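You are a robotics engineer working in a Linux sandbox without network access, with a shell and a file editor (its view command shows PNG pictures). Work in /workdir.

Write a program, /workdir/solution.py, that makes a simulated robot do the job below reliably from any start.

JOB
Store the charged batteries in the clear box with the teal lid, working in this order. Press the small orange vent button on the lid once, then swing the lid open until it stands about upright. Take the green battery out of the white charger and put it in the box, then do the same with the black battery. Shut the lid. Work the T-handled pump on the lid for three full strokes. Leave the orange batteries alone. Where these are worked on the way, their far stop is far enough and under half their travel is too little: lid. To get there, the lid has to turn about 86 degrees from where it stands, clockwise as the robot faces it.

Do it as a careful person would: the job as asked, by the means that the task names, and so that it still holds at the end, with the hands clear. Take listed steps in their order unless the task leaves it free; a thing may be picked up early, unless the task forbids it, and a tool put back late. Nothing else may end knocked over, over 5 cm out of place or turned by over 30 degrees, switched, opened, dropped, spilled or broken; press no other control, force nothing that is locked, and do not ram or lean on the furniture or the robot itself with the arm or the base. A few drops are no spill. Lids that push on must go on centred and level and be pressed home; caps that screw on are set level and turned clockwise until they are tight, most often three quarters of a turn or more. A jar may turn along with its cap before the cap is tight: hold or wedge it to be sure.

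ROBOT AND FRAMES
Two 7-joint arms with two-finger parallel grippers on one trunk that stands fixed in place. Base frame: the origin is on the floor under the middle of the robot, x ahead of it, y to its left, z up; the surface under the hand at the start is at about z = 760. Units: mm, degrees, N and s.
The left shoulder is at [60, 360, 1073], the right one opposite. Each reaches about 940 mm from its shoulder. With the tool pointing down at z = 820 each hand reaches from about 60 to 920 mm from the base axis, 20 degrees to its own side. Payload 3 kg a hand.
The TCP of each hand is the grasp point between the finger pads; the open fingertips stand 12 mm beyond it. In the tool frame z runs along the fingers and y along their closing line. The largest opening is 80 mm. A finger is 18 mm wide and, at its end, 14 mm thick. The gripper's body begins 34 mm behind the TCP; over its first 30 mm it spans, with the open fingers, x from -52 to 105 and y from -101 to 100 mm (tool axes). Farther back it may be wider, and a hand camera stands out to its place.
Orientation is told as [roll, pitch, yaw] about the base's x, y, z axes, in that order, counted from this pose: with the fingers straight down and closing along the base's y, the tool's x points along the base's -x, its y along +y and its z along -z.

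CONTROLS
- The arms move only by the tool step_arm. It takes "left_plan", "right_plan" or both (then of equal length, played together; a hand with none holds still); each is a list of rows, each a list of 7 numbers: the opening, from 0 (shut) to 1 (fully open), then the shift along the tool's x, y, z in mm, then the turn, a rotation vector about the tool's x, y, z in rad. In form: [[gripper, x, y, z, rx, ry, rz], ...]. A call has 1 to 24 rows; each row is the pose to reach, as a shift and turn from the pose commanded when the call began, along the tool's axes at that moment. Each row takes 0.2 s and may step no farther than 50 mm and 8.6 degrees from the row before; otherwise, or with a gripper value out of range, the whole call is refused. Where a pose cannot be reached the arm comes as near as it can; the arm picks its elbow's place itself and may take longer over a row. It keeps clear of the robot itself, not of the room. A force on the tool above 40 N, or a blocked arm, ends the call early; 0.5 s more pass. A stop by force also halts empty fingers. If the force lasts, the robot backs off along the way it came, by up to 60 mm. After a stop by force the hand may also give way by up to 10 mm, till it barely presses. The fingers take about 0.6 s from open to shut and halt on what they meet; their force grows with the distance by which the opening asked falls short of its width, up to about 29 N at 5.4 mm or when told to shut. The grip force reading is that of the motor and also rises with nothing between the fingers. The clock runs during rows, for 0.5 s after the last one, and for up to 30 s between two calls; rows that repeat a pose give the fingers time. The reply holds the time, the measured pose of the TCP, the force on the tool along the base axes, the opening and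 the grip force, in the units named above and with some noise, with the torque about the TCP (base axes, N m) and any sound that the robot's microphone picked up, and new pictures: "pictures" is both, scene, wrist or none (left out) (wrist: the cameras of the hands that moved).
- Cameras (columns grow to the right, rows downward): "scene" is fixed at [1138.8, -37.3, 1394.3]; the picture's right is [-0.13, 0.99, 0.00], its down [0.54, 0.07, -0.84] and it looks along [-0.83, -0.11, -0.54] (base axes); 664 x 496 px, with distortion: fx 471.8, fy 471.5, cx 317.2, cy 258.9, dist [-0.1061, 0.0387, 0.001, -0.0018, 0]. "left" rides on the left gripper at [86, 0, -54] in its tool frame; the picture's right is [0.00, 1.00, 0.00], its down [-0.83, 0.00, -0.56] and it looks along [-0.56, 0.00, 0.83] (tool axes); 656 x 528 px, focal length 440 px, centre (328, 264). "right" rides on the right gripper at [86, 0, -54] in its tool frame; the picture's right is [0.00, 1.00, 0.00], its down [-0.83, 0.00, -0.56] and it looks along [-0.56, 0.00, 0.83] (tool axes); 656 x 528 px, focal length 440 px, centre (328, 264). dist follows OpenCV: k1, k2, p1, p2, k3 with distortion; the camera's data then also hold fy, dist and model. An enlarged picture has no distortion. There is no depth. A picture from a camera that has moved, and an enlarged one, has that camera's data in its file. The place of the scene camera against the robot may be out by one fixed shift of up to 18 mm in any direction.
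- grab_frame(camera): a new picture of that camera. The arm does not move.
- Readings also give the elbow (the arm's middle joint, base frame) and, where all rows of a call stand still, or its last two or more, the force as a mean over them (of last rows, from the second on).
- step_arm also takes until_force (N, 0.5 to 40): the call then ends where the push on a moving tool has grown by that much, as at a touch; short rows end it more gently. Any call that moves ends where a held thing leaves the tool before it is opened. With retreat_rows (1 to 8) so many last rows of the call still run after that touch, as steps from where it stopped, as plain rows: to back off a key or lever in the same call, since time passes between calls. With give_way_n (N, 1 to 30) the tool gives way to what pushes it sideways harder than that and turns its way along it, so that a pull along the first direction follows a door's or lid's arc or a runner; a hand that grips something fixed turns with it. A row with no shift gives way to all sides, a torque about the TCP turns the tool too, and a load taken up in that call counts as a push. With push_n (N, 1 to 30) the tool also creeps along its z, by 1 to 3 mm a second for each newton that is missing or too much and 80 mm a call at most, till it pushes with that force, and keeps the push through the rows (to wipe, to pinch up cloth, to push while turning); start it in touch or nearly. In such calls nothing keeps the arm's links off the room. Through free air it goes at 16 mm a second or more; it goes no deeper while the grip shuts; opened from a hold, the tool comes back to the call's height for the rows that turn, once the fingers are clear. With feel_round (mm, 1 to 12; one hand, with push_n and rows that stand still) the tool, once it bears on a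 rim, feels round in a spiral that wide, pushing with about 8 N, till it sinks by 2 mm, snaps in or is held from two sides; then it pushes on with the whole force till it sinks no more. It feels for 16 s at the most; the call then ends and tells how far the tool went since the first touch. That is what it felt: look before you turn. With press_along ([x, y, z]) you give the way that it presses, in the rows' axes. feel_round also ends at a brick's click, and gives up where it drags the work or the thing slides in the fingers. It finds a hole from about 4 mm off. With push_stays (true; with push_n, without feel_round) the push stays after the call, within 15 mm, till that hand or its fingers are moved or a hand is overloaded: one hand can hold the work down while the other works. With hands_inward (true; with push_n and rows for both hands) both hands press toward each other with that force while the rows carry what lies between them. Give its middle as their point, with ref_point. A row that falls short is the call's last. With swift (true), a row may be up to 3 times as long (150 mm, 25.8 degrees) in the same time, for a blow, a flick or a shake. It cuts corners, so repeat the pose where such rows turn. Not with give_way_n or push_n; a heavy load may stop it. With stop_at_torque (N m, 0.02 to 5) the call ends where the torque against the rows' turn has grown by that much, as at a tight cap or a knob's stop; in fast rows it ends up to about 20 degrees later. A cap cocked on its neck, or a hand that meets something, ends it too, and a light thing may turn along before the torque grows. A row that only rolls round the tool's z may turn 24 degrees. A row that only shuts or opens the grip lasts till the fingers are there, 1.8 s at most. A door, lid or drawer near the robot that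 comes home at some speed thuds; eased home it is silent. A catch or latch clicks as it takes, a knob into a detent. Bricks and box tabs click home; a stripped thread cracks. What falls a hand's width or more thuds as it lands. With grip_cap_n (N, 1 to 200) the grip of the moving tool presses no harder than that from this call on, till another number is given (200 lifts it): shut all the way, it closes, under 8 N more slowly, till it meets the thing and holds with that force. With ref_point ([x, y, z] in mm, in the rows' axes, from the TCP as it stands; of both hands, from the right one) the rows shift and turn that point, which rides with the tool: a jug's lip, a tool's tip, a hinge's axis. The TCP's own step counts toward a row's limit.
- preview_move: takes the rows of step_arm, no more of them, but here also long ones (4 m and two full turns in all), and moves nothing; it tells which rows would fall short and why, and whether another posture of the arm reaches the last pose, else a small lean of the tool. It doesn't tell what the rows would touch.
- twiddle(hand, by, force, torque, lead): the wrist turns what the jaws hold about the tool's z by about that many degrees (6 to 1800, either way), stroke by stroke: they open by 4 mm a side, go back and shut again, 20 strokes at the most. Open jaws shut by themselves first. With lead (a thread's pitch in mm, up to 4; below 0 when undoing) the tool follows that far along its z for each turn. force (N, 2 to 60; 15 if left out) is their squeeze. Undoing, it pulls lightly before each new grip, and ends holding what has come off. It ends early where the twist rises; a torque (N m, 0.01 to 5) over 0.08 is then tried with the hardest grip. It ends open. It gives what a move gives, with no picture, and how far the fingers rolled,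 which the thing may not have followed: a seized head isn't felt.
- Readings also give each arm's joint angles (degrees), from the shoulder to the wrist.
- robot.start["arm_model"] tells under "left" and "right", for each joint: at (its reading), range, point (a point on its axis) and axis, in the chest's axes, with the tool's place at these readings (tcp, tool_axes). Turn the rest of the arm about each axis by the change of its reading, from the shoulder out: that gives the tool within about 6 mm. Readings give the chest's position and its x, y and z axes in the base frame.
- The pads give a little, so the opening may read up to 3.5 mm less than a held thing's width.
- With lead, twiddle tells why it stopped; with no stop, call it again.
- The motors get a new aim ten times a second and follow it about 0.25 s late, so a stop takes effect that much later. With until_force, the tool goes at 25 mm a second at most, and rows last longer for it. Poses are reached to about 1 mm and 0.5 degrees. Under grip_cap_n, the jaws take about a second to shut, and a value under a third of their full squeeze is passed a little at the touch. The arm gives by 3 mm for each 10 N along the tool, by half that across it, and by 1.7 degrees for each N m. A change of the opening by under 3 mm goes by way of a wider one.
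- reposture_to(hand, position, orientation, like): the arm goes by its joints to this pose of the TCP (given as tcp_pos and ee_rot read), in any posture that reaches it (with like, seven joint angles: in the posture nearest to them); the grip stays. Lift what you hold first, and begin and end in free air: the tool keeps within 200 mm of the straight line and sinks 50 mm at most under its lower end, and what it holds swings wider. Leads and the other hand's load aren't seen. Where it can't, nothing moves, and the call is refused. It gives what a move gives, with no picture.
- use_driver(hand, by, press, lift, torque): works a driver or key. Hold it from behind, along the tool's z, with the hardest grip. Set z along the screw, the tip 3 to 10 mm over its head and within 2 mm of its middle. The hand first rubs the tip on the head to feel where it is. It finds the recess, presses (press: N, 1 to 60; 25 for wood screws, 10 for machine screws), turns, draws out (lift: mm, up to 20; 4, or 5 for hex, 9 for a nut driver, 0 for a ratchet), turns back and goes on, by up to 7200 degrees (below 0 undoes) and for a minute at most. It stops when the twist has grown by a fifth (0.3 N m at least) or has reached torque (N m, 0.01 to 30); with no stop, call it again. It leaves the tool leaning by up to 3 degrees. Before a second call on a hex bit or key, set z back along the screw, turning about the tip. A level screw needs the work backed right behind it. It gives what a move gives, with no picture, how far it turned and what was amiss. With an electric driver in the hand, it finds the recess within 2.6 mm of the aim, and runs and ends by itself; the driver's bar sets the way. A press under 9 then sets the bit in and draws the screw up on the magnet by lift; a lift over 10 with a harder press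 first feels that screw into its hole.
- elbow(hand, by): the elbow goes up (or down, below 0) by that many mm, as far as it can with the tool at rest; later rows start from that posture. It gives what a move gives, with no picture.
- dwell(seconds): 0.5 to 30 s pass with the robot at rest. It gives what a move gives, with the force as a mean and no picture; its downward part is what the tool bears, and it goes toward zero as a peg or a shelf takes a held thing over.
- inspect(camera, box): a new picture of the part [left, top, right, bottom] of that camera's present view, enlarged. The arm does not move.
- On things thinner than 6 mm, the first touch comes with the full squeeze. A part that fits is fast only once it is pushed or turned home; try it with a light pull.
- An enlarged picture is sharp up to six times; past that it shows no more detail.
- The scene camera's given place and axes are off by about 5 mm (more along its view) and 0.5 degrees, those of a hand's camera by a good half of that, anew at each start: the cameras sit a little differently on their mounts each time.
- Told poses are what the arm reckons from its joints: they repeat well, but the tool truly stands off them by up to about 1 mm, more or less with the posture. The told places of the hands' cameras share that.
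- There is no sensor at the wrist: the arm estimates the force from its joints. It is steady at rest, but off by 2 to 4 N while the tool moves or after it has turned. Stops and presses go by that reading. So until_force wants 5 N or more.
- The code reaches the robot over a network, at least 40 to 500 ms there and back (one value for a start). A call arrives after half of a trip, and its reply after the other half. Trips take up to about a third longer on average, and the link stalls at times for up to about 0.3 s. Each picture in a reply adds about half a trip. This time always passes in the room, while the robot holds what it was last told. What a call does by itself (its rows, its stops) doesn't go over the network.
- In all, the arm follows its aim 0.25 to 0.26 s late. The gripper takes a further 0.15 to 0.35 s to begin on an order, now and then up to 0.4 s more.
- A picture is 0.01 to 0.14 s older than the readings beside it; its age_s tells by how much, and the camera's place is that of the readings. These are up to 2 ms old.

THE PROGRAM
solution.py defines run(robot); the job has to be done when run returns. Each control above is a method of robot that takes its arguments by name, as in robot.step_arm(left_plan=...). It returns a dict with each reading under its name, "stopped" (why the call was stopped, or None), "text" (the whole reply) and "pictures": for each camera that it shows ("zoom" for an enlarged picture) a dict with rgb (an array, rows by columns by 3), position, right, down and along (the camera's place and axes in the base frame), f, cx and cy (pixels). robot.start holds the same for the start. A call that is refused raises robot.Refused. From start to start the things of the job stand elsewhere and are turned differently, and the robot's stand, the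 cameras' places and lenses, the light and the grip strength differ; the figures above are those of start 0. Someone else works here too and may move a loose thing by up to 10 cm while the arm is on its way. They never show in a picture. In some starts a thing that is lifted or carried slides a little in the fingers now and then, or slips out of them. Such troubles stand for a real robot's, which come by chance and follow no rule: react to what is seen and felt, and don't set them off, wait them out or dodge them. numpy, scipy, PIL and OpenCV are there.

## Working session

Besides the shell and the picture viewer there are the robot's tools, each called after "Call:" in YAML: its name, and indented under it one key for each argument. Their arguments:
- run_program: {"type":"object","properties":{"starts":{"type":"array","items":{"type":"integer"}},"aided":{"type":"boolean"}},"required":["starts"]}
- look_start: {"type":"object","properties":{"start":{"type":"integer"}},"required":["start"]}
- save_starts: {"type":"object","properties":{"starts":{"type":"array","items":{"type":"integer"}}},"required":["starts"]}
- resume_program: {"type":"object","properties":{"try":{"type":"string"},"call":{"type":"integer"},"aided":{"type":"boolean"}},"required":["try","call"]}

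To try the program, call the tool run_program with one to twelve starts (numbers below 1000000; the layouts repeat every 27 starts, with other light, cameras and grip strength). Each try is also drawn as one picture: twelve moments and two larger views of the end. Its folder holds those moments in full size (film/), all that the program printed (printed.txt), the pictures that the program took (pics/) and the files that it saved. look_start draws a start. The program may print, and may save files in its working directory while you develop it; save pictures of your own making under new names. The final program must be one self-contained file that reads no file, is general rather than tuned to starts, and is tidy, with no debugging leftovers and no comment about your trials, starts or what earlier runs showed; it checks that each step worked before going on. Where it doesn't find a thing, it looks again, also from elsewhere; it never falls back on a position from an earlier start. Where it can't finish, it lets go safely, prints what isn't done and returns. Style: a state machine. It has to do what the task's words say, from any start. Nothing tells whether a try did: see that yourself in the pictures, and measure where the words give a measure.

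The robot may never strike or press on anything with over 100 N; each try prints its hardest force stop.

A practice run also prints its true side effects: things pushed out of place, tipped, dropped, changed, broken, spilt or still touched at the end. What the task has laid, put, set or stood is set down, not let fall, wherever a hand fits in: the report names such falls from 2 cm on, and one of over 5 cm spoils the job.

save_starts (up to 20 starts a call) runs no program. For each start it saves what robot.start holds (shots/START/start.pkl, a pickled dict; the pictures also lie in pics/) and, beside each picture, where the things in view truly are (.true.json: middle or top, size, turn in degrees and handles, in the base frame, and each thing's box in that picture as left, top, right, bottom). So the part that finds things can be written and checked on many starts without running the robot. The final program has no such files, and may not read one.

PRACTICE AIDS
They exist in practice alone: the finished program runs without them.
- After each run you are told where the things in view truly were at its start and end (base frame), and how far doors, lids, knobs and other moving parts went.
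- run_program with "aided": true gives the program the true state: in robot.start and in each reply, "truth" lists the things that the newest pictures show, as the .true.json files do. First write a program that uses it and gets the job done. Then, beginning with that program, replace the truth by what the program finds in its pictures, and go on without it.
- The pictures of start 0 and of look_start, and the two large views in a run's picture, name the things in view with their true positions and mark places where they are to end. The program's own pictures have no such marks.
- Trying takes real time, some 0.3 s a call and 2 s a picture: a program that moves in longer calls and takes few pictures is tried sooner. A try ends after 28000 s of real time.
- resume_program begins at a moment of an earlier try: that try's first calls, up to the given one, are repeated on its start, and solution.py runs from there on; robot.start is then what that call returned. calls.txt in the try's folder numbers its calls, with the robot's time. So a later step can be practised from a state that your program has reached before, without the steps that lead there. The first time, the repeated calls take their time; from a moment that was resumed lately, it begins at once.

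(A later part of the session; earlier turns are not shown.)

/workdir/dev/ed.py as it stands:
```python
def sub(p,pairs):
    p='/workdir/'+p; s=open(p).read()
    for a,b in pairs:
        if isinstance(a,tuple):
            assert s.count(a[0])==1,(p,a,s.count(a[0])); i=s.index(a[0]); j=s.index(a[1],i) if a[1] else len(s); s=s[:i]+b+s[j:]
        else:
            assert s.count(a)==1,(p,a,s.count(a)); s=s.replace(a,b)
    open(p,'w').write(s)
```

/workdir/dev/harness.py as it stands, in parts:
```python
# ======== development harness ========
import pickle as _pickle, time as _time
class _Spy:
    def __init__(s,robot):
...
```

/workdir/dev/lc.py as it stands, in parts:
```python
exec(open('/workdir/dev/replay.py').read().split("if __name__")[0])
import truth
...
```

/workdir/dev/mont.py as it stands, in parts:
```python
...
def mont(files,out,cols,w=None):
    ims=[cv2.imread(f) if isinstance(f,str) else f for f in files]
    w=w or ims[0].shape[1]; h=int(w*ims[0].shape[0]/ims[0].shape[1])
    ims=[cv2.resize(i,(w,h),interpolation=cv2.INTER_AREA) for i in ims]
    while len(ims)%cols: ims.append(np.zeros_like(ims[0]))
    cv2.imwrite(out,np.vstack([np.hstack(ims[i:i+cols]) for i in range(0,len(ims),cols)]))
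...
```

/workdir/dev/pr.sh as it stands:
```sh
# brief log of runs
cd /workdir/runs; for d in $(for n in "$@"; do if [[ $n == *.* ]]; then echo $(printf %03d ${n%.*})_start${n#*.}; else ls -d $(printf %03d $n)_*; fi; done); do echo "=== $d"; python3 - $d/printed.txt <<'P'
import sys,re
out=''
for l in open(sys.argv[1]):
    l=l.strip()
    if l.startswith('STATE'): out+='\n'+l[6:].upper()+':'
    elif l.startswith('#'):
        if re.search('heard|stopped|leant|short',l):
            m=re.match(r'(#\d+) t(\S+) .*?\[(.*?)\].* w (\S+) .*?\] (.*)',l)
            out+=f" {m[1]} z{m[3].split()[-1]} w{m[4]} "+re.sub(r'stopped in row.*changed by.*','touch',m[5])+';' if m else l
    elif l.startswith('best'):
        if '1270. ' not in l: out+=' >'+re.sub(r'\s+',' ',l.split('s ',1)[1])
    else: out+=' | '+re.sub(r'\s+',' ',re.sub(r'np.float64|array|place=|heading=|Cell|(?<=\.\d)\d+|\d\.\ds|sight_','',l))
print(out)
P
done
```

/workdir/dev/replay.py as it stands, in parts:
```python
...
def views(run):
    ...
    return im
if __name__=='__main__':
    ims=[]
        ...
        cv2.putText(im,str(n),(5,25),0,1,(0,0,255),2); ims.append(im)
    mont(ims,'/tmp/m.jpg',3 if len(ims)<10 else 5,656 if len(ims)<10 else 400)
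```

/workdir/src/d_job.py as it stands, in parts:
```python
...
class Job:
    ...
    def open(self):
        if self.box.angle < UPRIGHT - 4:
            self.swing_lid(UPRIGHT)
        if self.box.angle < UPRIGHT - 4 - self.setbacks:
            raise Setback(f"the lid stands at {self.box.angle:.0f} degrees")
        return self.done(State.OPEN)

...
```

Call:
run_program:
  starts: [4,8,12,6,16,3]
  aided: true

```text
start 4: the program ran to its end; ended at 250 s after 110 calls; force stops 0; side effects: none; picture: runs/008_start4/film.png
truly, at the start (base frame, mm): vent key middle [497.0, -193.0, 862.0], slid to -0.0 (shut 0.0, open 2.0); lid middle [453.0, -153.0, 857.0], turned to -0.0 degrees (shut 0.0, open 90.0); rechargeable battery middle [690.0, -158.0, 786.0], turned -90.0 degrees; vacuum box top [453.0, -150.0, 764.0], turned -1.0 degrees; rechargeable battery middle [690.0, -202.0, 786.0], turned -90.0 degrees; pump handle middle [453.0, -140.0, 932.0], slid to -0.0 (shut 0.0, open 40.0); desk fan vanes middle [675.0, -541.0, 1025.0], turned to 0.0 degrees (shut 0.0, open 180.0); desk fan middle [715.0, -551.0, 959.0], turned -105.0 degrees; desk fan speed dial middle [647.0, -533.0, 807.0], turned to 0.0 degrees (shut 0.0, open 120.0); rechargeable battery middle [490.0, -360.0, 767.0], turned -90.0 degrees; rechargeable battery middle [490.0, -330.0, 767.0], turned -90.0 degrees
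truly, at the end (base frame, mm): vent key middle [500.0, -61.0, 979.0], slid to -0.0 (shut 0.0, open 2.0); lid middle [455.0, -65.0, 940.0], turned to 88.7 degrees (shut 0.0, open 90.0); rechargeable battery middle [467.0, -179.0, 771.0], turned 100.0 degrees; vacuum box top [453.0, -148.0, 764.0], turned -1.0 degrees; rechargeable battery middle [560.0, -210.0, 767.0], turned -134.0 degrees; pump handle middle [456.0, 11.0, 929.0], slid to -0.0 (shut 0.0, open 40.0); desk fan vanes middle [675.0, -541.0, 1025.0], turned to 0.0 degrees (shut 0.0, open 180.0)
truly, parts that move: vent key slides from 0 (shut) to 2 (open) mm: -0 at the start, -0 to 1.6 on the way, -0 at the end; lid turns from 0 (shut) to 90 (open) degrees: -0 at the start, -0 to 88.7 on the way, 88.7 at the end; pump handle slides from 0 (shut) to 40 (open) mm: -0 at the start, -0 to -0 on the way, -0 at the end; desk fan vanes turns from 0 (shut) to 180 (open) degrees: 0 at the start, 0 to 0 on the way, 0 at the end; desk fan speed dial turns from 0 (shut) to 120 (open) degrees: 0 at the start, 0 to 0 on the way, 0 at the end; spring contact slides from 0 (shut) to 2 (open) mm: 1.5 at the start, -0 to 1.6 on the way, -0 at the end
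14.9, -30.0] F [-1.0, 1.4, -0.4] w 79.8 0.0 [24, -13, 0, 128, 12, 74, 49]
STATE locate
  #97 grab_frame {'camera': 'right'}
      T lid [454.0, -65.0] -91.1 88.7
    locate 1.8s (array([454.3, -63.9, 268.7,  88.4]), array([ 690.5, -179.5,    0. ]))
STATE seek
    find_cell 0.0s (Cell(place=array([ 562.9, -213.4,  768.2]), heading=np.float64(136.13234475824956), seated=False), array([ 690.5, -179.5,    0.1]))
STATE fetch
    best 0.8s right [ 562.9 -213.4  943.   161.1   15. ] top 1100
  #98 t227.6 r n9 [562.8, -213.7, 942.2] [0.1, 15.0, -18.9] F [-1.8, 0.6, -0.5] w 39.8 0.0 [19, 12, -5, 121, 10, 60, 26]
  #99 grab_frame {'camera': 'right'}
      T lid [454.0, -65.0] -91.1 88.7
    find_cell 1.0s (None, array([ 690.5, -179.5,    0.1]))
FETCH: the battery is not where it was
STATE recover
  #100 t230.6 r n5 [562.1, -213.2, 982.2] [0.1, 14.9, -18.9] F [-0.2, 0.4, 0.1] w 39.8 0.1 [19, 8, -5, 119, 9, 65, 27]
    best 0.3s right [ 452.5 -146.9 1100.   150.    15. ] top 1100
  #101 t233.2 r n8 [451.5, -146.3, 1098.6] [0.3, 14.6, -29.9] F [-1.9, 2.2, -0.8] w 79.8 0.1 [23, -13, 0, 128, 12, 74, 49]
STATE locate
  #102 grab_frame {'camera': 'right'}
      T lid [454.0, -65.0] -91.1 88.7
    locate 1.6s (array([454.7, -64. , 268.7,  88.5]), array([ 691.2, -179.8,   -0. ]))
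STATE seek
    find_cell 0.0s (Cell(place=array([ 563.5, -213.8,  768.1]), heading=np.float64(136.69171690864886), seated=False), array([ 691.3, -179.8,   -0. ]))
STATE fetch
    best 0.7s right [ 563.5 -213.8  893.   161.7   15. ] top 1100
  #103 t238.3 r n10 [563.7, -213.3, 892.3] [0.4, 14.8, -18.2] F [-1.2, 0.6, -0.6] w 39.8 0.1 [17, 17, -3, 122, 11, 53, 24]
  #104 grab_frame {'camera': 'right'}
      T lid [454.0, -65.0] -91.1 88.7
    find_cell 1.1s (None, array([ 691.3, -179.8,   -0. ]))
FETCH: the battery is not where it was
STATE let_go
  #105 t241.2 r n2 grip_cap_n=200 [563.7, -213.3, 892.2] [0.4, 14.7, -18.2] F [-0.9, 0.7, -0.1] w 51.8 0.0 [17, 16, -3, 122, 11, 53, 24]
  #106 t243.0 r n5 [563.3, -213.3, 932.1] [0.4, 14.7, -18.2] F [-0.9, -0.2, 0.4] w 51.8 0.1 [17, 12, -4, 121, 10, 58, 25]
STATE finish
    best 0.1s right [ 420.    0. 1270.  180.    0.] top 1270
  #107 t247.2 r n17 [418.1, 0.8, 1269.5] [-0.1, -0.2, 0.1] F [-1.5, 1.2, -0.5] w 51.8 0.1 [32, -8, 11, 99, 1, 89, 43]
  #108 t250.0 repo r [420.7, -459.4, 1270.3] [-0.1, -0.2, 0.0] [8, -33, -16, 120, -9, 92, -5] [7, -33, -16, 120, -8, 92, -6]
Not done: put the black battery in the box; shut the lid; work the pump for three strokes.

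start 8: the program ran to its end; ended at 311 s after 140 calls; force stops 0; side effects: none; picture: runs/008_start8/film.png
truly, at the start (base frame, mm): vent key middle [495.0, 162.0, 862.0], slid to -0.0 (shut 0.0, open 2.0); lid middle [465.0, 110.0, 857.0], turned to -0.0 degrees (shut 0.0, open 90.0); rechargeable battery middle [690.0, -58.0, 786.0], turned -90.0 degrees; rechargeable battery middle [690.0, -102.0, 786.0], turned -90.0 degrees; pump handle middle [452.0, 108.0, 932.0], slid to -0.0 (shut 0.0, open 40.0); desk fan vanes middle [674.0, -441.0, 1025.0], turned to 0.0 degrees (shut 0.0, open 180.0); desk lamp middle [701.0, 370.0, 988.0], turned -80.0 degrees
truly, at the end (base frame, mm): lid middle [377.0, 96.0, 940.0], turned to 89.2 degrees (shut 0.0, open 90.0); rechargeable battery middle [442.0, 131.0, 771.0], turned 94.0 degrees; vacuum box top [460.0, 110.0, 764.0], turned 100.0 degrees; rechargeable battery middle [672.0, -82.0, 781.0], turned -83.0 degrees; pump handle middle [302.0, 82.0, 928.0], slid to -0.0 (shut 0.0, open 40.0); desk fan vanes middle [674.0, -441.0, 1025.0], turned to 0.0 degrees (shut 0.0, open 180.0)
truly, parts that move: vent key slides from 0 (shut) to 2 (open) mm: -0 at the start, -0 to 1.8 on the way, -0 at the end; lid turns from 0 (shut) to 90 (open) degrees: -0 at the start, -0 to 89.2 on the way, 89.2 at the end; pump handle slides from 0 (shut) to 40 (open) mm: -0 at the start, -0 to -0 on the way, -0 at the end; desk fan vanes turns from 0 (shut) to 180 (open) degrees: 0 at the start, 0 to 0 on the way, 0 at the end; desk lamp switch slides from 0 (shut) to 2 (open) mm: -0 at the start, -0 to -0 on the way, -0 at the end; spring contact slides from 0 (shut) to 2 (open) mm: 1.5 at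 the start, -0 to 1.6 on the way, -0 at the end
0.7]))
FETCH: the battery is not where it was
STATE recover
  #124 t278.8 l n5 [666.1, -81.3, 983.6] [-0.1, -0.2, 6.8] F [0.7, -3.2, 0.7] w 40.0 0.0 [30, 42, 8, 69, -6, 68, 45]
    best 0.3s left [ 459.6  109.8 1040.   150.    15. ] top 1040
  #125 t282.1 l n12 [459.2, 110.7, 1039.4] [0.0, 14.6, -30.1] F [0.3, -1.6, 0.0] w 80.0 0.2 [18, -2, 13, 124, 1, 73, 1]
STATE locate
  #126 grab_frame {'camera': 'left'}
      T lid [378.0, 96.0] 10.4 89.2
  #127 grab_frame {'camera': 'scene'}
      T lid [378.0, 96.0] 10.4 89.2
    best 0.1s left [ 370.    0. 1270.  180.   10.] top 1270
  #128 t289.1 l n13 [368.2, 0.8, 1270.2] [-0.1, 9.7, 0.1] F [-0.6, -3.0, -0.5] w 80.0 0.1 [22, -10, 20, 99, 10, 97, 43]
  #129 grab_frame {'camera': 'left'}
      T lid [378.0, 96.0] 10.4 89.2
    locate 6.3s (array([378.1,  95.5,   9.9,  89.4]), array([688.7, -83. ,  -0.7]))
STATE seek
    find_cell 0.0s (None, array([688.7, -83. ,  -0.9]))
  #130 grab_frame {'camera': 'scene'}
      T lid [378.0, 96.0] 10.4 89.2
    find_cell 0.0s (None, array([682.1, -76.7,  -0.5]))
    best 0.5s left [ 671.6  -84.4 1100.   240.    15. ] top 1270
  #131 t296.2 l n14 [671.4, -83.2, 1099.8] [0.0, 14.8, 60.1] F [-0.7, -3.2, 1.3] w 80.0 0.1 [24, 42, 13, 53, 5, 83, 94]
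  #132 grab_frame {'camera': 'left'}
      T lid [378.0, 96.0] 10.4 89.2
    find_cell 0.0s (Cell(place=array([665.9, -81.9, 768.9]), heading=np.float64(6.246743927850475), seated=False), array([688.7, -81.4,  -0.7]))
STATE fetch
    best 0.9s left [665.9 -81.9 893.  186.2   0. ] top 1100
  #133 t301.1 l n16 [665.8, -81.3, 893.5] [-0.1, -0.1, 6.2] F [-0.5, -2.6, 1.3] w 40.0 0.0 [26, 48, 13, 73, -11, 59, 47]
  #134 grab_frame {'camera': 'left'}
      T lid [378.0, 96.0] 10.4 89.2
    find_cell 0.0s (None, array([688.8, -80.9,  -0.8]))
FETCH: the battery is not where it was
STATE let_go
  #135 t302.8 l n2 grip_cap_n=200 [665.9, -81.2, 893.6] [-0.1, -0.1, 6.2] F [-0.4, -4.0, 1.1] w 52.0 0.0 [26, 48, 13, 73, -11, 59, 47]
  #136 t304.4 l n5 [665.5, -81.7, 933.7] [-0.1, -0.1, 6.2] F [1.2, -2.3, -2.0] w 52.0 0.1 [26, 45, 14, 71, -11, 63, 47]
STATE finish
    best 0.2s left [ 420.     0.  1270.   186.2    0. ] top 1270
  #137 t307.8 l n13 [418.3, 0.8, 1269.7] [-0.1, -0.2, 6.2] F [-1.2, -1.7, -1.5] w 52.0 0.0 [23, -9, 19, 99, 2, 89, 48]
  #138 t310.7 repo l [420.1, 459.2, 1270.7] [-0.1, -0.1, 0.1] [8, -33, -16, 120, -9, 92, -5] [7, -33, -16, 120, -8, 92, -6]
Not done: put the black battery in the box; shut the lid; work the pump for three strokes.

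start 12: the program ran to its end; ended at 290 s after 134 calls; force stops 1, the hardest at 40 N; side effects: none; picture: runs/008_start12/film.png
truly, at the start (base frame, mm): vent key middle [546.0, 140.0, 862.0], slid to -0.0 (shut 0.0, open 2.0); lid middle [526.0, 84.0, 857.0], turned to -0.0 degrees (shut 0.0, open 90.0); rechargeable battery middle [740.0, 42.0, 786.0], turned -90.0 degrees; rechargeable battery middle [740.0, -2.0, 786.0], turned -90.0 degrees; pump handle middle [514.0, 79.0, 932.0], slid to -0.0 (shut 0.0, open 40.0); desk fan vanes middle [724.0, -341.0, 1025.0], turned to 0.0 degrees (shut 0.0, open 180.0)
truly, at the end (base frame, mm): vent key middle [540.0, 143.0, 862.0], slid to -0.0 (shut 0.0, open 2.0); lid middle [520.0, 87.0, 857.0], turned to -0.0 degrees (shut 0.0, open 90.0); rechargeable battery middle [527.0, 107.0, 771.0], turned -71.0 degrees; pump handle middle [507.0, 83.0, 932.0], slid to -0.0 (shut 0.0, open 40.0); desk fan vanes middle [724.0, -341.0, 1025.0], turned to 0.0 degrees (shut 0.0, open 180.0)
truly, parts that move: vent key slides from 0 (shut) to 2 (open) mm: -0 at the start, -0 to 1.8 on the way, -0 at the end; lid turns from 0 (shut) to 90 (open) degrees: -0 at the start, -0 to 88.8 on the way, -0 at the end; pump handle slides from 0 (shut) to 40 (open) mm: -0 at the start, -0 to 40 on the way, -0 at the end; desk fan vanes turns from 0 (shut) to 180 (open) degrees: 0 at the start, 0 to 0 on the way, 0 at the end; spring contact slides from 0 (shut) to 2 (open) mm: 1.5 at the start, -0 to 1.6 on the way, -0 at the end; desk fan speed dial turns from 0 (shut) to 120 (open) degrees: 0 at the start, 0 to 0 on the way, 0 at the end
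1 [47, 0, -16, 127, 0, 53, -37] stops so far: 1, the hardest at 40 N
  #118 t260.3 l n4 until_force=8.0 [507.4, 82.5, 934.5] [-0.2, 0.1, -69.3] F [0.3, -0.6, 1.9] w 40.0 0.0 [46, 7, -15, 131, 3, 41, -39] stops so far: 1, the hardest at 40 N
  #119 t261.7 l n2 grip_cap_n=200 [507.6, 82.5, 934.6] [-0.2, 0.1, -69.3] F [1.3, -0.2, 1.6] w 14.8 26.4 [46, 7, -15, 131, 3, 41, -39] stops so far: 1, the hardest at 40 N
  #120 t263.2 l n4 [507.9, 82.6, 934.3] [-0.3, 0.1, -69.3] F [2.6, 1.2, 6.0] w 14.8 27.5 [46, 7, -15, 130, 3, 41, -40] stops so far: 1, the hardest at 40 N
  #121 t266.2 l n12 [507.0, 82.6, 974.6] [-0.2, 0.2, -69.3] F [0.8, -0.2, -1.8] w 14.8 27.0 [46, 3, -14, 129, 1, 47, -38] heard: thud stops so far: 1, the hardest at 40 N
  #122 t269.3 l n12 [507.4, 82.5, 934.4] [-0.2, 0.1, -69.3] F [1.1, -0.3, 0.2] w 14.8 27.2 [51, 8, -20, 131, 4, 41, -40] stops so far: 1, the hardest at 40 N
  #123 t272.4 l n12 [507.3, 82.6, 974.6] [-0.1, 0.2, -69.3] F [0.3, -0.5, -4.0] w 14.8 27.0 [51, 3, -19, 129, 1, 47, -38] heard: thud stops so far: 1, the hardest at 40 N
      TOP [('lid', 0.2), ('pump handle', 40.0)]
  #124 t275.6 l n12 [507.3, 82.6, 934.6] [-0.2, 0.1, -69.3] F [0.4, 0.2, 0.1] w 14.8 26.7 [50, 8, -19, 131, 4, 41, -40] stops so far: 1, the hardest at 40 N
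  #125 t278.7 l n12 [507.1, 82.6, 974.8] [-0.2, 0.2, -69.3] F [1.1, -0.5, -2.1] w 14.8 27.3 [50, 3, -19, 129, 1, 47, -38] heard: thud stops so far: 1, the hardest at 40 N
  #126 t281.7 l n12 [507.3, 82.7, 934.4] [-0.2, 0.1, -69.3] F [-1.1, -1.1, 1.5] w 14.8 26.7 [50, 7, -18, 131, 3, 41, -40] stops so far: 1, the hardest at 40 N
  #127 t283.1 l n2 grip_cap_n=200 [507.2, 82.8, 933.6] [-0.2, 0.1, -69.3] F [0.5, -0.7, 1.5] w 39.8 0.1 [49, 8, -18, 131, 4, 41, -40] stops so far: 1, the hardest at 40 N
  #128 t284.4 l n3 [507.1, 82.7, 1014.5] [-0.2, 0.1, -69.3] F [0.8, -1.4, 0.9] w 39.8 0.0 [49, 0, -17, 127, 0, 52, -37] stops so far: 1, the hardest at 40 N
  #129 grab_frame {'camera': 'left'}
      T lid [439.0, 57.0] 20.4 -0.0
    sight_box 0.0s [438.3  57.   20.6   0. ]
Done: work the pump for three strokes.
STATE finish
    best 0.1s left [ 420.     0.  1270.   110.4    0. ] top 1270
  #130 t287.0 l n8 [419.5, -0.4, 1270.4] [-0.2, 0.0, -69.3] F [0.5, -0.3, 1.5] w 39.8 0.1 [53, -8, -7, 98, 0, 89, -23] stops so far: 1, the hardest at 40 N
  #131 t289.4 repo l [419.5, 460.6, 1270.2] [0.0, 0.1, -0.1] [8, -33, -16, 120, -9, 92, -5] [7, -33, -16, 120, -8, 92, -6] stops so far: 1, the hardest at 40 N
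The job is done.

start 6: the program ran to its end; ended at 181 s after 87 calls; force stops 0; side effects: none; picture: runs/008_start6/film.png
truly, at the start (base frame, mm): vent key middle [653.0, 23.0, 862.0], slid to -0.0 (shut 0.0, open 2.0); lid middle [604.0, -11.0, 857.0], turned to -0.0 degrees (shut 0.0, open 90.0); rechargeable battery middle [790.0, -8.0, 786.0], turned -90.0 degrees; rechargeable battery middle [790.0, -52.0, 786.0], turned -90.0 degrees; pump handle middle [591.0, -8.0, 932.0], slid to -0.0 (shut 0.0, open 40.0); desk fan vanes middle [775.0, -391.0, 1025.0], turned to 0.0 degrees (shut 0.0, open 180.0); desk fan middle [815.0, -401.0, 959.0], turned -105.0 degrees; desk fan speed dial middle [747.0, -383.0, 807.0], turned to 0.0 degrees (shut 0.0, open 120.0)
truly, at the end (base frame, mm): vent key middle [649.0, 24.0, 862.0], slid to -0.0 (shut 0.0, open 2.0); lid middle [601.0, -10.0, 857.0], turned to -0.0 degrees (shut 0.0, open 90.0); rechargeable battery middle [603.0, -35.0, 771.0], turned 1.0 degrees; rechargeable battery middle [625.0, -25.0, 771.0], turned -108.0 degrees; pump handle middle [588.0, -6.0, 932.0], slid to -0.0 (shut 0.0, open 40.0); desk fan vanes middle [775.0, -391.0, 1025.0], turned to 0.0 degrees (shut 0.0, open 180.0)
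truly, parts that move: vent key slides from 0 (shut) to 2 (open) mm: -0 at the start, -0 to 2 on the way, -0 at the end; lid turns from 0 (shut) to 90 (open) degrees: -0 at the start, -0 to 88.6 on the way, -0 at the end; pump handle slides from 0 (shut) to 40 (open) mm: -0 at the start, -0 to 40 on the way, -0 at the end; desk fan vanes turns from 0 (shut) to 180 (open) degrees: 0 at the start, 0 to 0 on the way, 0 at the end; desk fan speed dial turns from 0 (shut) to 120 (open) degrees: 0 at the start, 0 to 0 on the way, 0 at the end; desk lamp switch slides from 0 (shut) to 2 (open) mm: -0 at the start, -0 to -0 on the way, -0 at the end; spring contact slides from 0 (shut) to 2 (open) mm: 1.5 at the start, -0 to 1.6 on the way, -0 at the end
5.7   0. ]
Done: shut the lid.
STATE pump
    best 0.5s right [ 586.5   -5.7 1015.   255.7    0. ] top 1015
  #70 t146.1 r n17 [586.6, -5.1, 1014.6] [0.0, -0.3, 75.6] F [1.2, 1.8, 0.7] w 40.0 0.1 [0, 21, 37, 103, -14, 60, -32]
  #71 grab_frame {'camera': 'right'}
      T lid [518.0, 12.0] -14.5 0.2
    sight_box 0.0s [516.6  13.  345.8   0. ]
  #72 t147.6 r n2 [587.4, -4.1, 1014.5] [0.0, -0.3, 75.6] F [0.7, 1.5, 1.2] w 40.0 0.1 [0, 21, 37, 102, -14, 60, -32]
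  #73 t151.5 r n4 until_force=8.0 [587.5, -3.8, 934.7] [0.0, -0.2, 75.7] F [-0.3, 0.8, 0.0] w 40.0 0.0 [3, 28, 34, 106, -19, 51, -29]
  #74 t153.0 r n2 grip_cap_n=200 [587.8, -3.8, 934.8] [-0.1, -0.3, 75.6] F [0.4, 0.2, -0.5] w 14.8 25.0 [3, 28, 34, 106, -19, 51, -29]
  #75 t154.6 r n4 [588.0, -3.9, 934.6] [0.0, -0.3, 75.6] F [3.1, 0.6, 2.3] w 14.8 25.0 [3, 28, 34, 106, -19, 51, -29]
  #76 t157.7 r n12 [587.4, -3.9, 974.2] [0.0, -0.2, 75.7] F [-0.7, -0.9, -3.9] w 14.8 25.0 [2, 24, 35, 105, -16, 55, -30] heard: thud
  #77 t160.8 r n12 [587.7, -3.9, 934.5] [0.1, -0.3, 75.7] F [0.6, -0.3, 1.4] w 14.8 25.3 [3, 28, 33, 106, -19, 51, -29]
  #78 t163.9 r n12 [587.1, -4.0, 974.6] [0.0, -0.2, 75.7] F [-0.3, -0.2, -2.9] w 14.8 25.1 [2, 24, 35, 104, -16, 55, -31] heard: thud
      TOP [('lid', 0.1), ('pump handle', 40.0)]
  #79 t167.2 r n12 [587.5, -4.1, 934.6] [0.0, -0.3, 75.7] F [0.6, 0.2, 1.2] w 14.8 24.8 [3, 27, 33, 106, -19, 51, -29]
  #80 t170.3 r n12 [587.3, -3.9, 974.5] [-0.1, -0.2, 75.6] F [-1.8, 1.7, -3.2] w 14.8 24.4 [1, 24, 36, 104, -17, 55, -30] heard: thud
  #81 t173.4 r n12 [587.6, -4.1, 934.3] [0.0, -0.3, 75.6] F [-0.6, -1.5, 1.8] w 14.8 25.0 [2, 28, 34, 106, -20, 51, -29]
  #82 t174.9 r n2 grip_cap_n=200 [587.6, -4.1, 933.6] [0.0, -0.3, 75.6] F [-0.1, -0.3, -0.3] w 39.8 0.0 [2, 28, 34, 106, -20, 51, -28]
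  #83 t176.2 r n3 [587.0, -3.9, 1014.8] [0.0, -0.3, 75.6] F [0.5, -1.0, 0.1] w 39.8 0.1 [0, 21, 37, 102, -14, 60, -32]
  #84 grab_frame {'camera': 'right'}
      T lid [517.0, 12.0] -14.5 -0.0
      T battery [603.0, -35.0, 771.0] 1.0 90
      T battery [625.0, -25.0, 771.0] -108.0 45
    sight_box 0.0s [515.6  12.9 345.8   0. ]
Done: work the pump for three strokes.
STATE finish
    best 0.1s right [ 420.     0.  1270.   255.8    0. ] top 1270
  #85 t178.9 r n8 [418.9, 0.7, 1269.7] [-0.1, -0.3, 75.6] F [0.1, 0.9, -1.1] w 39.8 0.1 [0, -11, 39, 99, 7, 89, -36]
  #86 t181.4 repo r [419.4, -460.6, 1269.7] [0.3, 0.0, 0.1] [8, -33, -16, 120, -9, 92, -5] [7, -33, -16, 120, -8, 92, -6]
The job is done.

start 16: the program ran to its end; ended at 231 s after 94 calls; force stops 0; side effects: none; picture: runs/008_start16/film.png
truly, at the start (base frame, mm): vent key middle [503.0, 48.0, 862.0], slid to -0.0 (shut 0.0, open 2.0); lid middle [538.0, 96.0, 857.0], turned to -0.0 degrees (shut 0.0, open 90.0); rechargeable battery middle [790.0, -8.0, 786.0], turned -90.0 degrees; rechargeable battery middle [790.0, -52.0, 786.0], turned -90.0 degrees; pump handle middle [551.0, 97.0, 932.0], slid to -0.0 (shut 0.0, open 40.0); desk fan vanes middle [774.0, -391.0, 1025.0], turned to 0.0 degrees (shut 0.0, open 180.0)
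truly, at the end (base frame, mm): vent key middle [505.0, 47.0, 862.0], slid to -0.0 (shut 0.0, open 2.0); lid middle [540.0, 95.0, 857.0], turned to -0.0 degrees (shut 0.0, open 90.0); rechargeable battery middle [518.0, 80.0, 771.0], turned -86.0 degrees; vacuum box top [543.0, 96.0, 764.0], turned -85.0 degrees; rechargeable battery middle [580.0, 115.0, 771.0], turned 96.0 degrees; pump handle middle [553.0, 96.0, 932.0], slid to -0.0 (shut 0.0, open 40.0); desk fan vanes middle [774.0, -391.0, 1025.0], turned to 0.0 degrees (shut 0.0, open 180.0)
truly, parts that move: vent key slides from 0 (shut) to 2 (open) mm: -0 at the start, -0 to 1.6 on the way, -0 at the end; lid turns from 0 (shut) to 90 (open) degrees: -0 at the start, -0 to 89.8 on the way, -0 at the end; pump handle slides from 0 (shut) to 40 (open) mm: -0 at the start, -0 to 39.4 on the way, -0 at the end; desk fan vanes turns from 0 (shut) to 180 (open) degrees: 0 at the start, 0 to 0 on the way, 0 at the end; left desk drawer slides from 0 (shut) to 355 (open) mm: 0 at the start, 0 to 0 on the way, 0 at the end; spring contact slides from 0 (shut) to 2 (open) mm: 1.5 at the start, -0 to 1.6 on the way, -0 at the end
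.0] -175.4 -0.0
    sight_box 0.0s [625.8 103.2 185.    0. ]
Done: shut the lid.
STATE pump
    best 0.6s right [ 553.1   96.8 1015.   275.     0. ] top 1015
  #77 t190.9 r n17 [553.6, 96.9, 1014.3] [0.0, 0.3, 95.1] F [-2.0, 0.0, -2.6] w 39.9 0.1 [-5, 42, 63, 90, -39, 71, -30]
  #78 grab_frame {'camera': 'right'}
      T lid [625.0, 102.0] -175.4 -0.0
    sight_box 0.0s [625.2 101.9 184.9   0. ]
  #79 t192.6 r n2 [553.5, 95.8, 1014.0] [0.0, 0.3, 95.1] F [-1.8, 0.0, -2.6] w 39.9 0.0 [-5, 42, 63, 91, -39, 71, -30]
  #80 t196.7 r n5 until_force=8.0 [553.3, 95.4, 935.0] [0.0, 0.3, 95.1] F [0.1, 1.1, -0.8] w 39.9 0.1 [-3, 47, 58, 94, -44, 64, -27]
  #81 t198.6 r n2 grip_cap_n=200 [553.1, 95.5, 934.9] [0.0, 0.3, 95.1] F [-1.0, 0.7, -1.3] w 14.4 44.1 [-3, 47, 58, 94, -44, 64, -27]
  #82 t200.2 r n4 [553.2, 95.5, 934.9] [0.0, 0.3, 95.0] F [-1.0, 0.2, 1.9] w 14.4 44.2 [-3, 47, 58, 94, -44, 64, -27]
  #83 t203.7 r n12 [553.3, 95.7, 974.3] [0.0, 0.3, 95.0] F [1.2, 2.4, -3.2] w 14.4 44.7 [-5, 45, 62, 93, -42, 68, -28] heard: thud
  #84 t206.9 r n12 [552.8, 95.6, 934.8] [-0.2, 0.1, 94.9] F [0.3, 0.6, 0.7] w 14.4 43.6 [-3, 47, 59, 95, -44, 64, -27]
  #85 t210.3 r n12 [553.2, 95.7, 974.0] [0.0, 0.1, 94.9] F [-0.4, 1.1, -4.6] w 14.4 43.9 [-4, 44, 61, 93, -41, 67, -28] heard: thud
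      TOP [('lid', 0.2), ('pump handle', 39.1)]
  #86 t213.9 r n12 [552.9, 95.5, 934.9] [-0.2, 0.1, 94.9] F [-1.2, 0.5, 1.9] w 14.4 44.1 [-4, 47, 59, 95, -45, 64, -26]
  #87 t217.2 r n12 [553.3, 95.7, 974.5] [0.2, 0.0, 94.9] F [-1.8, 0.5, -3.3] w 14.4 44.0 [-4, 44, 61, 93, -41, 67, -28] heard: thud
  #88 t220.4 r n12 [553.0, 95.8, 934.8] [0.1, 0.0, 94.9] F [-0.7, 0.8, 1.3] w 14.4 44.3 [-3, 47, 58, 95, -43, 63, -27]
  #89 t222.0 r n2 grip_cap_n=200 [553.0, 95.9, 933.2] [0.1, 0.0, 94.9] F [0.3, 1.0, 0.1] w 39.5 0.1 [-3, 47, 58, 95, -43, 63, -27]
  #90 t223.4 r n3 [553.1, 95.6, 1014.9] [0.1, -0.1, 94.9] F [-0.9, 0.7, -1.6] w 39.5 0.0 [-6, 42, 64, 91, -39, 71, -29]
  #91 grab_frame {'camera': 'right'}
      T lid [625.0, 103.0] -175.4 -0.0
      T battery [580.0, 115.0, 771.0] 96.0 0
    sight_box 0.0s [625.6 102.  184.9   0. ]
Done: work the pump for three strokes.
STATE finish
    best 0.1s right [ 420.     0.  1270.   274.9    0. ] top 1270
  #92 t226.5 r n8 [421.0, -0.1, 1269.3] [0.0, -0.1, 94.9] F [-0.3, 1.6, -0.6] w 39.5 0.1 [-53, 26, 116, 97, -23, 94, -31]
  #93 t231.2 repo r [420.1, -460.0, 1269.8] [0.0, 0.0, 0.1] [8, -33, -16, 120, -9, 92, -5] [7, -33, -16, 120, -8, 92, -6]
The job is done.

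start 3: the program ran to its end; ended at 189 s after 89 calls; force stops 0; side effects: none; picture: runs/008_start3/film.png
truly, at the start (base frame, mm): vent key middle [512.0, 121.0, 862.0], slid to -0.0 (shut 0.0, open 2.0); lid middle [459.0, 147.0, 857.0], turned to -0.0 degrees (shut 0.0, open 90.0); rechargeable battery middle [690.0, 42.0, 786.0], turned -90.0 degrees; rechargeable battery middle [690.0, -2.0, 786.0], turned -90.0 degrees; pump handle middle [455.0, 160.0, 932.0], slid to -0.0 (shut 0.0, open 40.0); desk lamp middle [701.0, 470.0, 988.0], turned -80.0 degrees; desk fan vanes middle [675.0, -341.0, 1025.0], turned to 0.0 degrees (shut 0.0, open 180.0); vacuum box middle [456.0, 157.0, 804.0], turned 15.0 degrees
truly, at the end (base frame, mm): vent key middle [510.0, 123.0, 862.0], slid to -0.0 (shut 0.0, open 2.0); lid middle [457.0, 150.0, 857.0], turned to 0.0 degrees (shut 0.0, open 90.0); rechargeable battery middle [477.0, 132.0, 771.0], turned 15.0 degrees; rechargeable battery middle [448.0, 128.0, 771.0], turned 15.0 degrees; pump handle middle [454.0, 163.0, 932.0], slid to -0.0 (shut 0.0, open 40.0); desk fan vanes middle [675.0, -341.0, 1025.0], turned to 0.0 degrees (shut 0.0, open 180.0)
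truly, parts that move: vent key slides from 0 (shut) to 2 (open) mm: -0 at the start, -0 to 1.6 on the way, -0 at the end; lid turns from 0 (shut) to 90 (open) degrees: -0 at the start, -0 to 88.2 on the way, 0 at the end; pump handle slides from 0 (shut) to 40 (open) mm: -0 at the start, -0 to 40 on the way, -0 at the end; desk fan vanes turns from 0 (shut) to 180 (open) degrees: 0 at the start, 0 to 0 on the way, 0 at the end; right desk drawer slides from 0 (shut) to 355 (open) mm: 0 at the start, 0 to 0 on the way, 0 at the end; desk lamp switch slides from 0 (shut) to 2 (open) mm: -0 at the start, -0 to -0 on the way, -0 at the end; desk fan speed dial turns from 0 (shut) to 120 (open) degrees: 0 at the start, 0 to 0 on the way, 0 at the end; spring contact slides from 0 (shut) to 2 (open) mm: 1.5 at the start, -0 to 1.6 on the way, -0 at the end
.
STATE pump
    best 0.5s right [ 453.8  164.1 1015.   374.1    0. ] top 1015
  #72 t153.0 r n17 [453.5, 163.1, 1014.8] [0.0, -0.1, -165.7] F [0.5, -1.1, -1.9] w 40.0 0.0 [10, 30, 51, 96, -26, 65, -125]
  #73 grab_frame {'camera': 'right'}
      T lid [435.0, 234.0] -75.5 0.6
    sight_box 0.0s [435.3 234.  284.1   0. ]
  #74 t154.2 r n2 [452.5, 162.3, 1014.9] [-0.1, -0.1, -165.7] F [0.5, -0.7, -2.4] w 40.0 0.0 [10, 30, 51, 97, -25, 64, -125]
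  #75 t158.0 r n4 until_force=8.0 [452.4, 162.4, 935.1] [0.0, -0.2, -165.7] F [-0.9, -0.4, 2.4] w 40.0 0.0 [12, 36, 46, 101, -30, 56, -122]
  #76 t159.7 r n2 grip_cap_n=200 [452.3, 162.5, 934.6] [-0.1, -0.1, -165.7] F [-1.1, -0.4, 2.2] w 14.8 38.1 [12, 36, 46, 101, -31, 56, -122]
  #77 t161.1 r n4 [452.4, 162.3, 934.5] [-0.1, -0.1, -165.7] F [-1.5, -1.7, 6.7] w 14.8 37.7 [12, 36, 46, 101, -31, 56, -122]
  #78 t164.1 r n12 [452.3, 162.4, 974.7] [0.0, -0.2, -165.7] F [-1.4, -0.5, -0.2] w 14.8 38.2 [11, 33, 49, 99, -28, 60, -124] heard: thud
  #79 t167.1 r n12 [452.3, 162.2, 934.6] [-0.1, -0.1, -165.7] F [0.9, -1.1, 3.8] w 14.8 37.8 [12, 36, 46, 101, -30, 56, -122]
  #80 t170.2 r n12 [452.2, 162.5, 974.7] [0.0, -0.2, -165.7] F [0.5, -0.7, -1.2] w 14.8 37.9 [11, 33, 48, 99, -28, 60, -124] heard: thud
      TOP [('lid', 0.1), ('pump handle', 40.0)]
  #81 t173.3 r n12 [452.4, 162.3, 934.7] [0.0, -0.1, -165.7] F [-0.3, -1.1, 4.0] w 14.8 38.4 [13, 36, 46, 101, -30, 56, -122]
  #82 t176.4 r n12 [452.3, 162.4, 975.0] [0.0, -0.2, -165.7] F [-2.1, 1.6, -1.7] w 14.8 38.2 [11, 33, 48, 99, -28, 60, -124] heard: thud
  #83 t179.4 r n12 [452.3, 162.3, 934.8] [-0.1, -0.1, -165.7] F [-1.2, -1.4, 3.5] w 14.8 37.8 [13, 36, 46, 101, -30, 56, -122]
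  #84 t180.8 r n2 grip_cap_n=200 [452.4, 162.3, 933.6] [-0.1, -0.1, -165.7] F [-0.9, 0.0, 2.5] w 39.6 0.0 [13, 36, 46, 101, -30, 56, -122]
  #85 t182.0 r n3 [452.4, 161.9, 1014.9] [-0.2, 0.1, -165.7] F [-1.5, 0.8, 1.3] w 39.6 0.1 [10, 30, 50, 97, -25, 64, -125]
  #86 grab_frame {'camera': 'right'}
      T lid [435.0, 233.0] -75.5 0.0
      T battery [448.0, 128.0, 771.0] 15.0 0
    sight_box 0.0s [435.3 233.8 284.1   0. ]
Done: work the pump for three strokes.
STATE finish
    best 0.2s right [ 420.     0.  1270.   374.1    0. ] top 1270
  #87 t184.6 r n8 [418.9, -1.7, 1269.4] [-0.2, 0.1, -165.7] F [-0.7, 0.8, 2.8] w 39.6 0.0 [-13, -14, 50, 99, 11, 90, -158]
  #88 t189.0 repo r [419.9, -459.9, 1269.9] [0.0, 0.0, 0.2] [8, -33, -16, 120, -9, 92, -5] [7, -33, -16, 120, -8, 92, -6]
The job is done.
```

```bash
cd /workdir && python3 - <<'E'
import sys; sys.path.insert(0,'dev')
from ed import sub
sub('dev/harness.py',[("import pickle as _pickle, time as _time\n","""import pickle as _pickle, time as _time, builtins as _b
def print(*a):
    with open('trace.txt','a') as f: _b.print(*a,file=f)
    if not str(a[0]).startswith((' ','STATE','Done')): _b.print(*a)
""")])
sub('dev/pr.sh',[("python3 - $d/printed.txt","f=$d/trace.txt; [ -f $f ] || f=$d/printed.txt; python3 - $f")])
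E
bash dev/pr.sh 8.12 | sed 's/| T lid[^|]*//g' | cut -c1-600 | sed -n 6,26p;  bash dev/pr.sh 8.4 8.8 | sed 's/| T lid[^|]*//g' | grep -E "^(===|FETCH|STOW)" | cut -c1-330 | grep -v "not where it was" | head -20
cat > dev/bm.py <<'E'
exec(open('/workdir/dev/replay.py').read().split("if __name__")[0])
ims=[]; _f=fit_cell
for a in sys.argv[1:]:
  run,ns=a.split(':')
  for n,c,v,B,bats in views(run):
    if str(n) not in ns.split(','): continue
    im=v.rgb[:,:,::-1].copy(); image=np.clip(1.25 - v.light / 0.6, 0, 1) * (v.green < 0.08)*np.clip(2.5 - np.abs(v.warm) / 0.15, 0, 1)
    t=cv2.cvtColor((image*255).astype(np.uint8),cv2.COLOR_GRAY2BGR)
    cv2.putText(im,a[:4]+str(n),(5,25),0,1,(0,0,255),2); ims+=[im,t]
mont(ims,'/tmp/m.jpg',4,480)
E
python3 dev/bm.py 8.4:99,104 8.8:132,134
```

```text
OPEN: >left [609.8 116.4 965. 20.7 -10. ] top 1010 | box [444.5 54.5 20.7 0. ] | box [440.8 54.4 20.6 87.7] | Done: open the lid.
SEEK: | find_cell (None, ([720. , 14.7, 0.7])) | find_cell ((([719.7, 36.7, 786. ]), (0.8), seated=True), ([720. , 14.7, 0.9]))
FETCH: >left [719.7 36.7 893. 0.9 0. ] top 1091 | find_cell ((([732.6, 42. , 786. ]), (-0.2), seated=True), ([732.5, 20. , -0.2])) >left [732.6 42. 893. -0.2 0. ] top 893 | find_cell ((([739.5, 42. , 786. ]), (0.0), seated=True), ([739.5, 20. , 0.1])) #30 z794.4 w19.9 touch;
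STOW: >left [546.4 109. 953. 20.6 -20. ] top 953 | STOW: FORCED DROP
RECOVER: >left [ 518.5 83.6 1100. 0. 15. ] top 1100
LOCATE: | T battery [741.0, 43.0, 788.0] -90.0 1 | T battery [741.0, -3.0, 786.0] -90.0 0 | T charger [741.0, 19.0, 772.0] -90.0 0 | locate (([441. , 55.1, 20.7, 88.2]), ([739.5, 20. , 0.1]))
SEEK: | find_cell (None, ([739.5, 20. , 0.1])) | find_cell ((([724.4, 36.5, 786. ]), (0.3), seated=True), ([724.5, 14.5, 0.3]))
FETCH: >left [724.4 36.5 918. 0.3 0. ] top 1100 | find_cell ((([737.1, 41.7, 786. ]), (-0.1), seated=True), ([737. , 19.7, -0.2])) >left [737.1 41.7 918. -0.2 0. ] top 918 | find_cell ((([740.6, 41.7, 786. ]), (-0.1), seated=True), ([740.5, 19.7, -0.2])) #46 z794.2 w19.9 touch;
STOW: >left [534.2 105.4 978. 20.7 -20. ] top 978 | T battery [533.0, 105.0, 971.0] -70.0 19 | T battery [740.0, -3.0, 785.0] -89.0 0 | T charger [740.0, 19.0, 772.0] -89.0 0 | box [440.6 54.8 20.1 86.5] | T battery [529.0, 104.0, 771.0] -71.0 0 | box [441. 54.4 20.5 87.5] | find_cell ((([519.5, 101.5, 768.4]), (19.2), seated=False), ([740.5, 19.7, -0.2])) | Done: put the green battery in the box.
SEEK: | find_cell (None, ([740.5, 19.7, -0.2])) | find_cell ((([727.9, 36.3, 786. ]), (0.0), seated=True), ([727.9, 14.3, 0. ]))
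FETCH: >left [727.9 36.3 893. 0. 0. ] top 1018 | find_cell ((([739.6, -2.8, 786. ]), (0.5), seated=True), ([739.4, 19.2, 0.5])) >left [739.6 -2.8 893. 0.5 -4. ] top 953 | find_cell ((([739.5, -1.7, 786. ]), (0.6), seated=True), ([739.3, 20.3, 0.6])) #65 z794.9 w20.6 touch;
STOW: >left [544.3 78.1 953. 20.5 -20. ] top 953 | STOW: FORCED DROP
RECOVER: >left [ 518.8 83.5 1040. 0. 15. ] top 1040
LOCATE: | T battery [649.0, 34.0, 767.0] -89.0 0 | T charger [739.0, 19.0, 772.0] -90.0 0 | locate (([417.9, 49.1, 16.7, 86.1]), ([718.7, 13.8, 0.5]))
SEEK: | find_cell ((([642.4, 35.2, 768.2]), (0.3), seated=False), ([718.7, 13.8, 0.5]))
FETCH: >left [642.4 35.2 918. -24.7 0. ] top 1040 | find_cell ((([639.8, 35.3, 767.3]), (0.2), seated=False), ([718.7, 13.8, 0.5])) #79 z800.1 w31.9 the left forearm leant on something, up to 24 N stops so far: 1, the hardest at 40 N stopped in row 7 (left hand): the force on the tool passed its limit at 40 N (the readings; | FETCH: the fingers did not come down beside the battery
RECOVER: >left [ 497.4 72.9 1040. 0. 15. ] top 1040
LOCATE: | T battery [528.0, 105.0, 771.0] -71.0 0 | locate (([439.7, 57.7, 19.9, 88.9]), ([718.7, 13.8, 0.5]))
SEEK: | find_cell (None, ([718.7, 13.8, 0.5])) | find_cell (None, ([718.6, 13.8, 0.7])) >left [ 652.1 34.6 1040. 0. 15. ] top 1040 | find_cell (None, ([733.3, 20. , -0.1])) >left [ 718.7 13.8 1040. 0. 15. ] top 1040 | find_cell ((([642.1, 35.4, 769. ]), (0.7), seated=False), ([737.7, 20.5, 0. ]))
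FETCH: >left [642.1 35.4 943. 155.8 15. ] top 1100 | find_cell ((([644.4, 33.9, 768.1]), (1.6), seated=False), ([740. , 18.3, -0. ])) #93 z774.1 w31.6 stops so far: 1, the hardest at 40 N touch;
STOW: >left [ 543.2 80.3 1003. 19.9 -20. ] top 1010 | T battery [535.0, 77.0, 999.0] 110.0 35 | box [439.3 57.6 19.3 87.5] | T battery [516.0, 72.0, 771.0] 111.0 0 | box [438.9 57.7 19.9 87.8] | find_cell ((([518.6, 74.7, 768.3]), (21.3), seated=False), ([740. , 18.3, -0. ])) | Done: put the black battery in the box.
=== 008_start4
FETCH: >right [ 695.7 -161.2 893. 180.3 8. ] top 1100 | find_cell ((([ 691.2, -157.5, 786. ]), (0.0), seated=True), ([ 691.2, -179.5, 0. ])) #26 z795.4 w21.0 touch;
STOW: >right [ 465.7 -169.5 953. 268.7 0. ] top 953 | STOW: FORCED DROP
FETCH: >right [ 804.7 -118.3 918. 267.6 0. ] top 1040 | find_cell ((([ 804.8, -118.6, 767.1]), (87.5), seated=False), ([ 689.3, -178.3, 0.4])) #46 z772.1 w31.9 touch;
STOW: >right [ 475.5 -175.2 978. 271.4 -20. ] top 978 | T battery [476.0, -182.0, 970.0] -89.0 90 | box [454.2 -63.6 269.3 88.8] >right [ 466.9 -168.8 978. 269.3 0. ] top 978 | T battery [467.0, -178.0, 971.0] -106.0 90 | box [454.5 -63.7 269. 87.2] | T battery [467.0, -179.0, 771.0] 119.0 90 | box [454.2 -63.6 268.9 88.5] | fin
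FETCH: >right [ 695.9 -205.1 893. 180.5 0. ] top 1018 | find_cell ((([ 690. , -200.7, 786. ]), (0.4), seated=True), ([ 689.9, -178.7, 0.4])) #65 z794.4 w20.4 touch;
STOW: >right [ 438.2 -168.3 953. 268.9 0. ] top 953 | STOW: FORCED DROP
=== 008_start8
FETCH: >left [683. -53.6 893. 0.3 0. ] top 1100 | T battery [490.0, -260.0, 767.0] -90.0 0 | find_cell ((([689.7, -58.8, 786. ]), (-0.1), seated=True), ([689.6, -80.8, -0.1])) >left [689.7 -58.8 893. -0.1 0. ] top 893 | find_cell ((([689.7, -58.6, 786. ]), (-0.0), seated=True), ([689.7, -80.6, -0. ])) #30 z794.5 w21.0 touch;
STOW: >left [477.5 129.3 953. 10.2 -20. ] top 953 | STOW: FORCED DROP
FETCH: >left [569.7 74.3 918. 186.7 15. ] top 1270 | find_cell ((([569.6, 74.2, 770.4]), (5.3), seated=False), ([690.8, -82.2, 0.4])) #47 z774.4 w32.0 touch;
STOW: >left [478.9 127.1 978. 9.8 -20. ] top 978 | T battery [475.0, 127.0, 983.0] 7.0 91 | box [376.3 96.9 9.9 87.3] | T battery [442.0, 131.0, 771.0] 94.0 45 | box [376.9 96.6 10.1 88.1] | find_cell ((([446.6, 131.5, 768.3]), (3.3), seated=False), ([690.8, -82.2, 0.4])) | Done: put the green battery in the box.
FETCH: >left [683.2 -98.3 893. 0.5 0. ] top 1018 | find_cell ((([ 689.5, -101.8, 786. ]), (0.2), seated=True), ([689.4, -79.8, 0.2])) #65 z794.5 w21.0 touch;
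STOW: >left [482.7 101.1 953. 10.1 -20. ] top 953 | STOW: FORCED DROP
```

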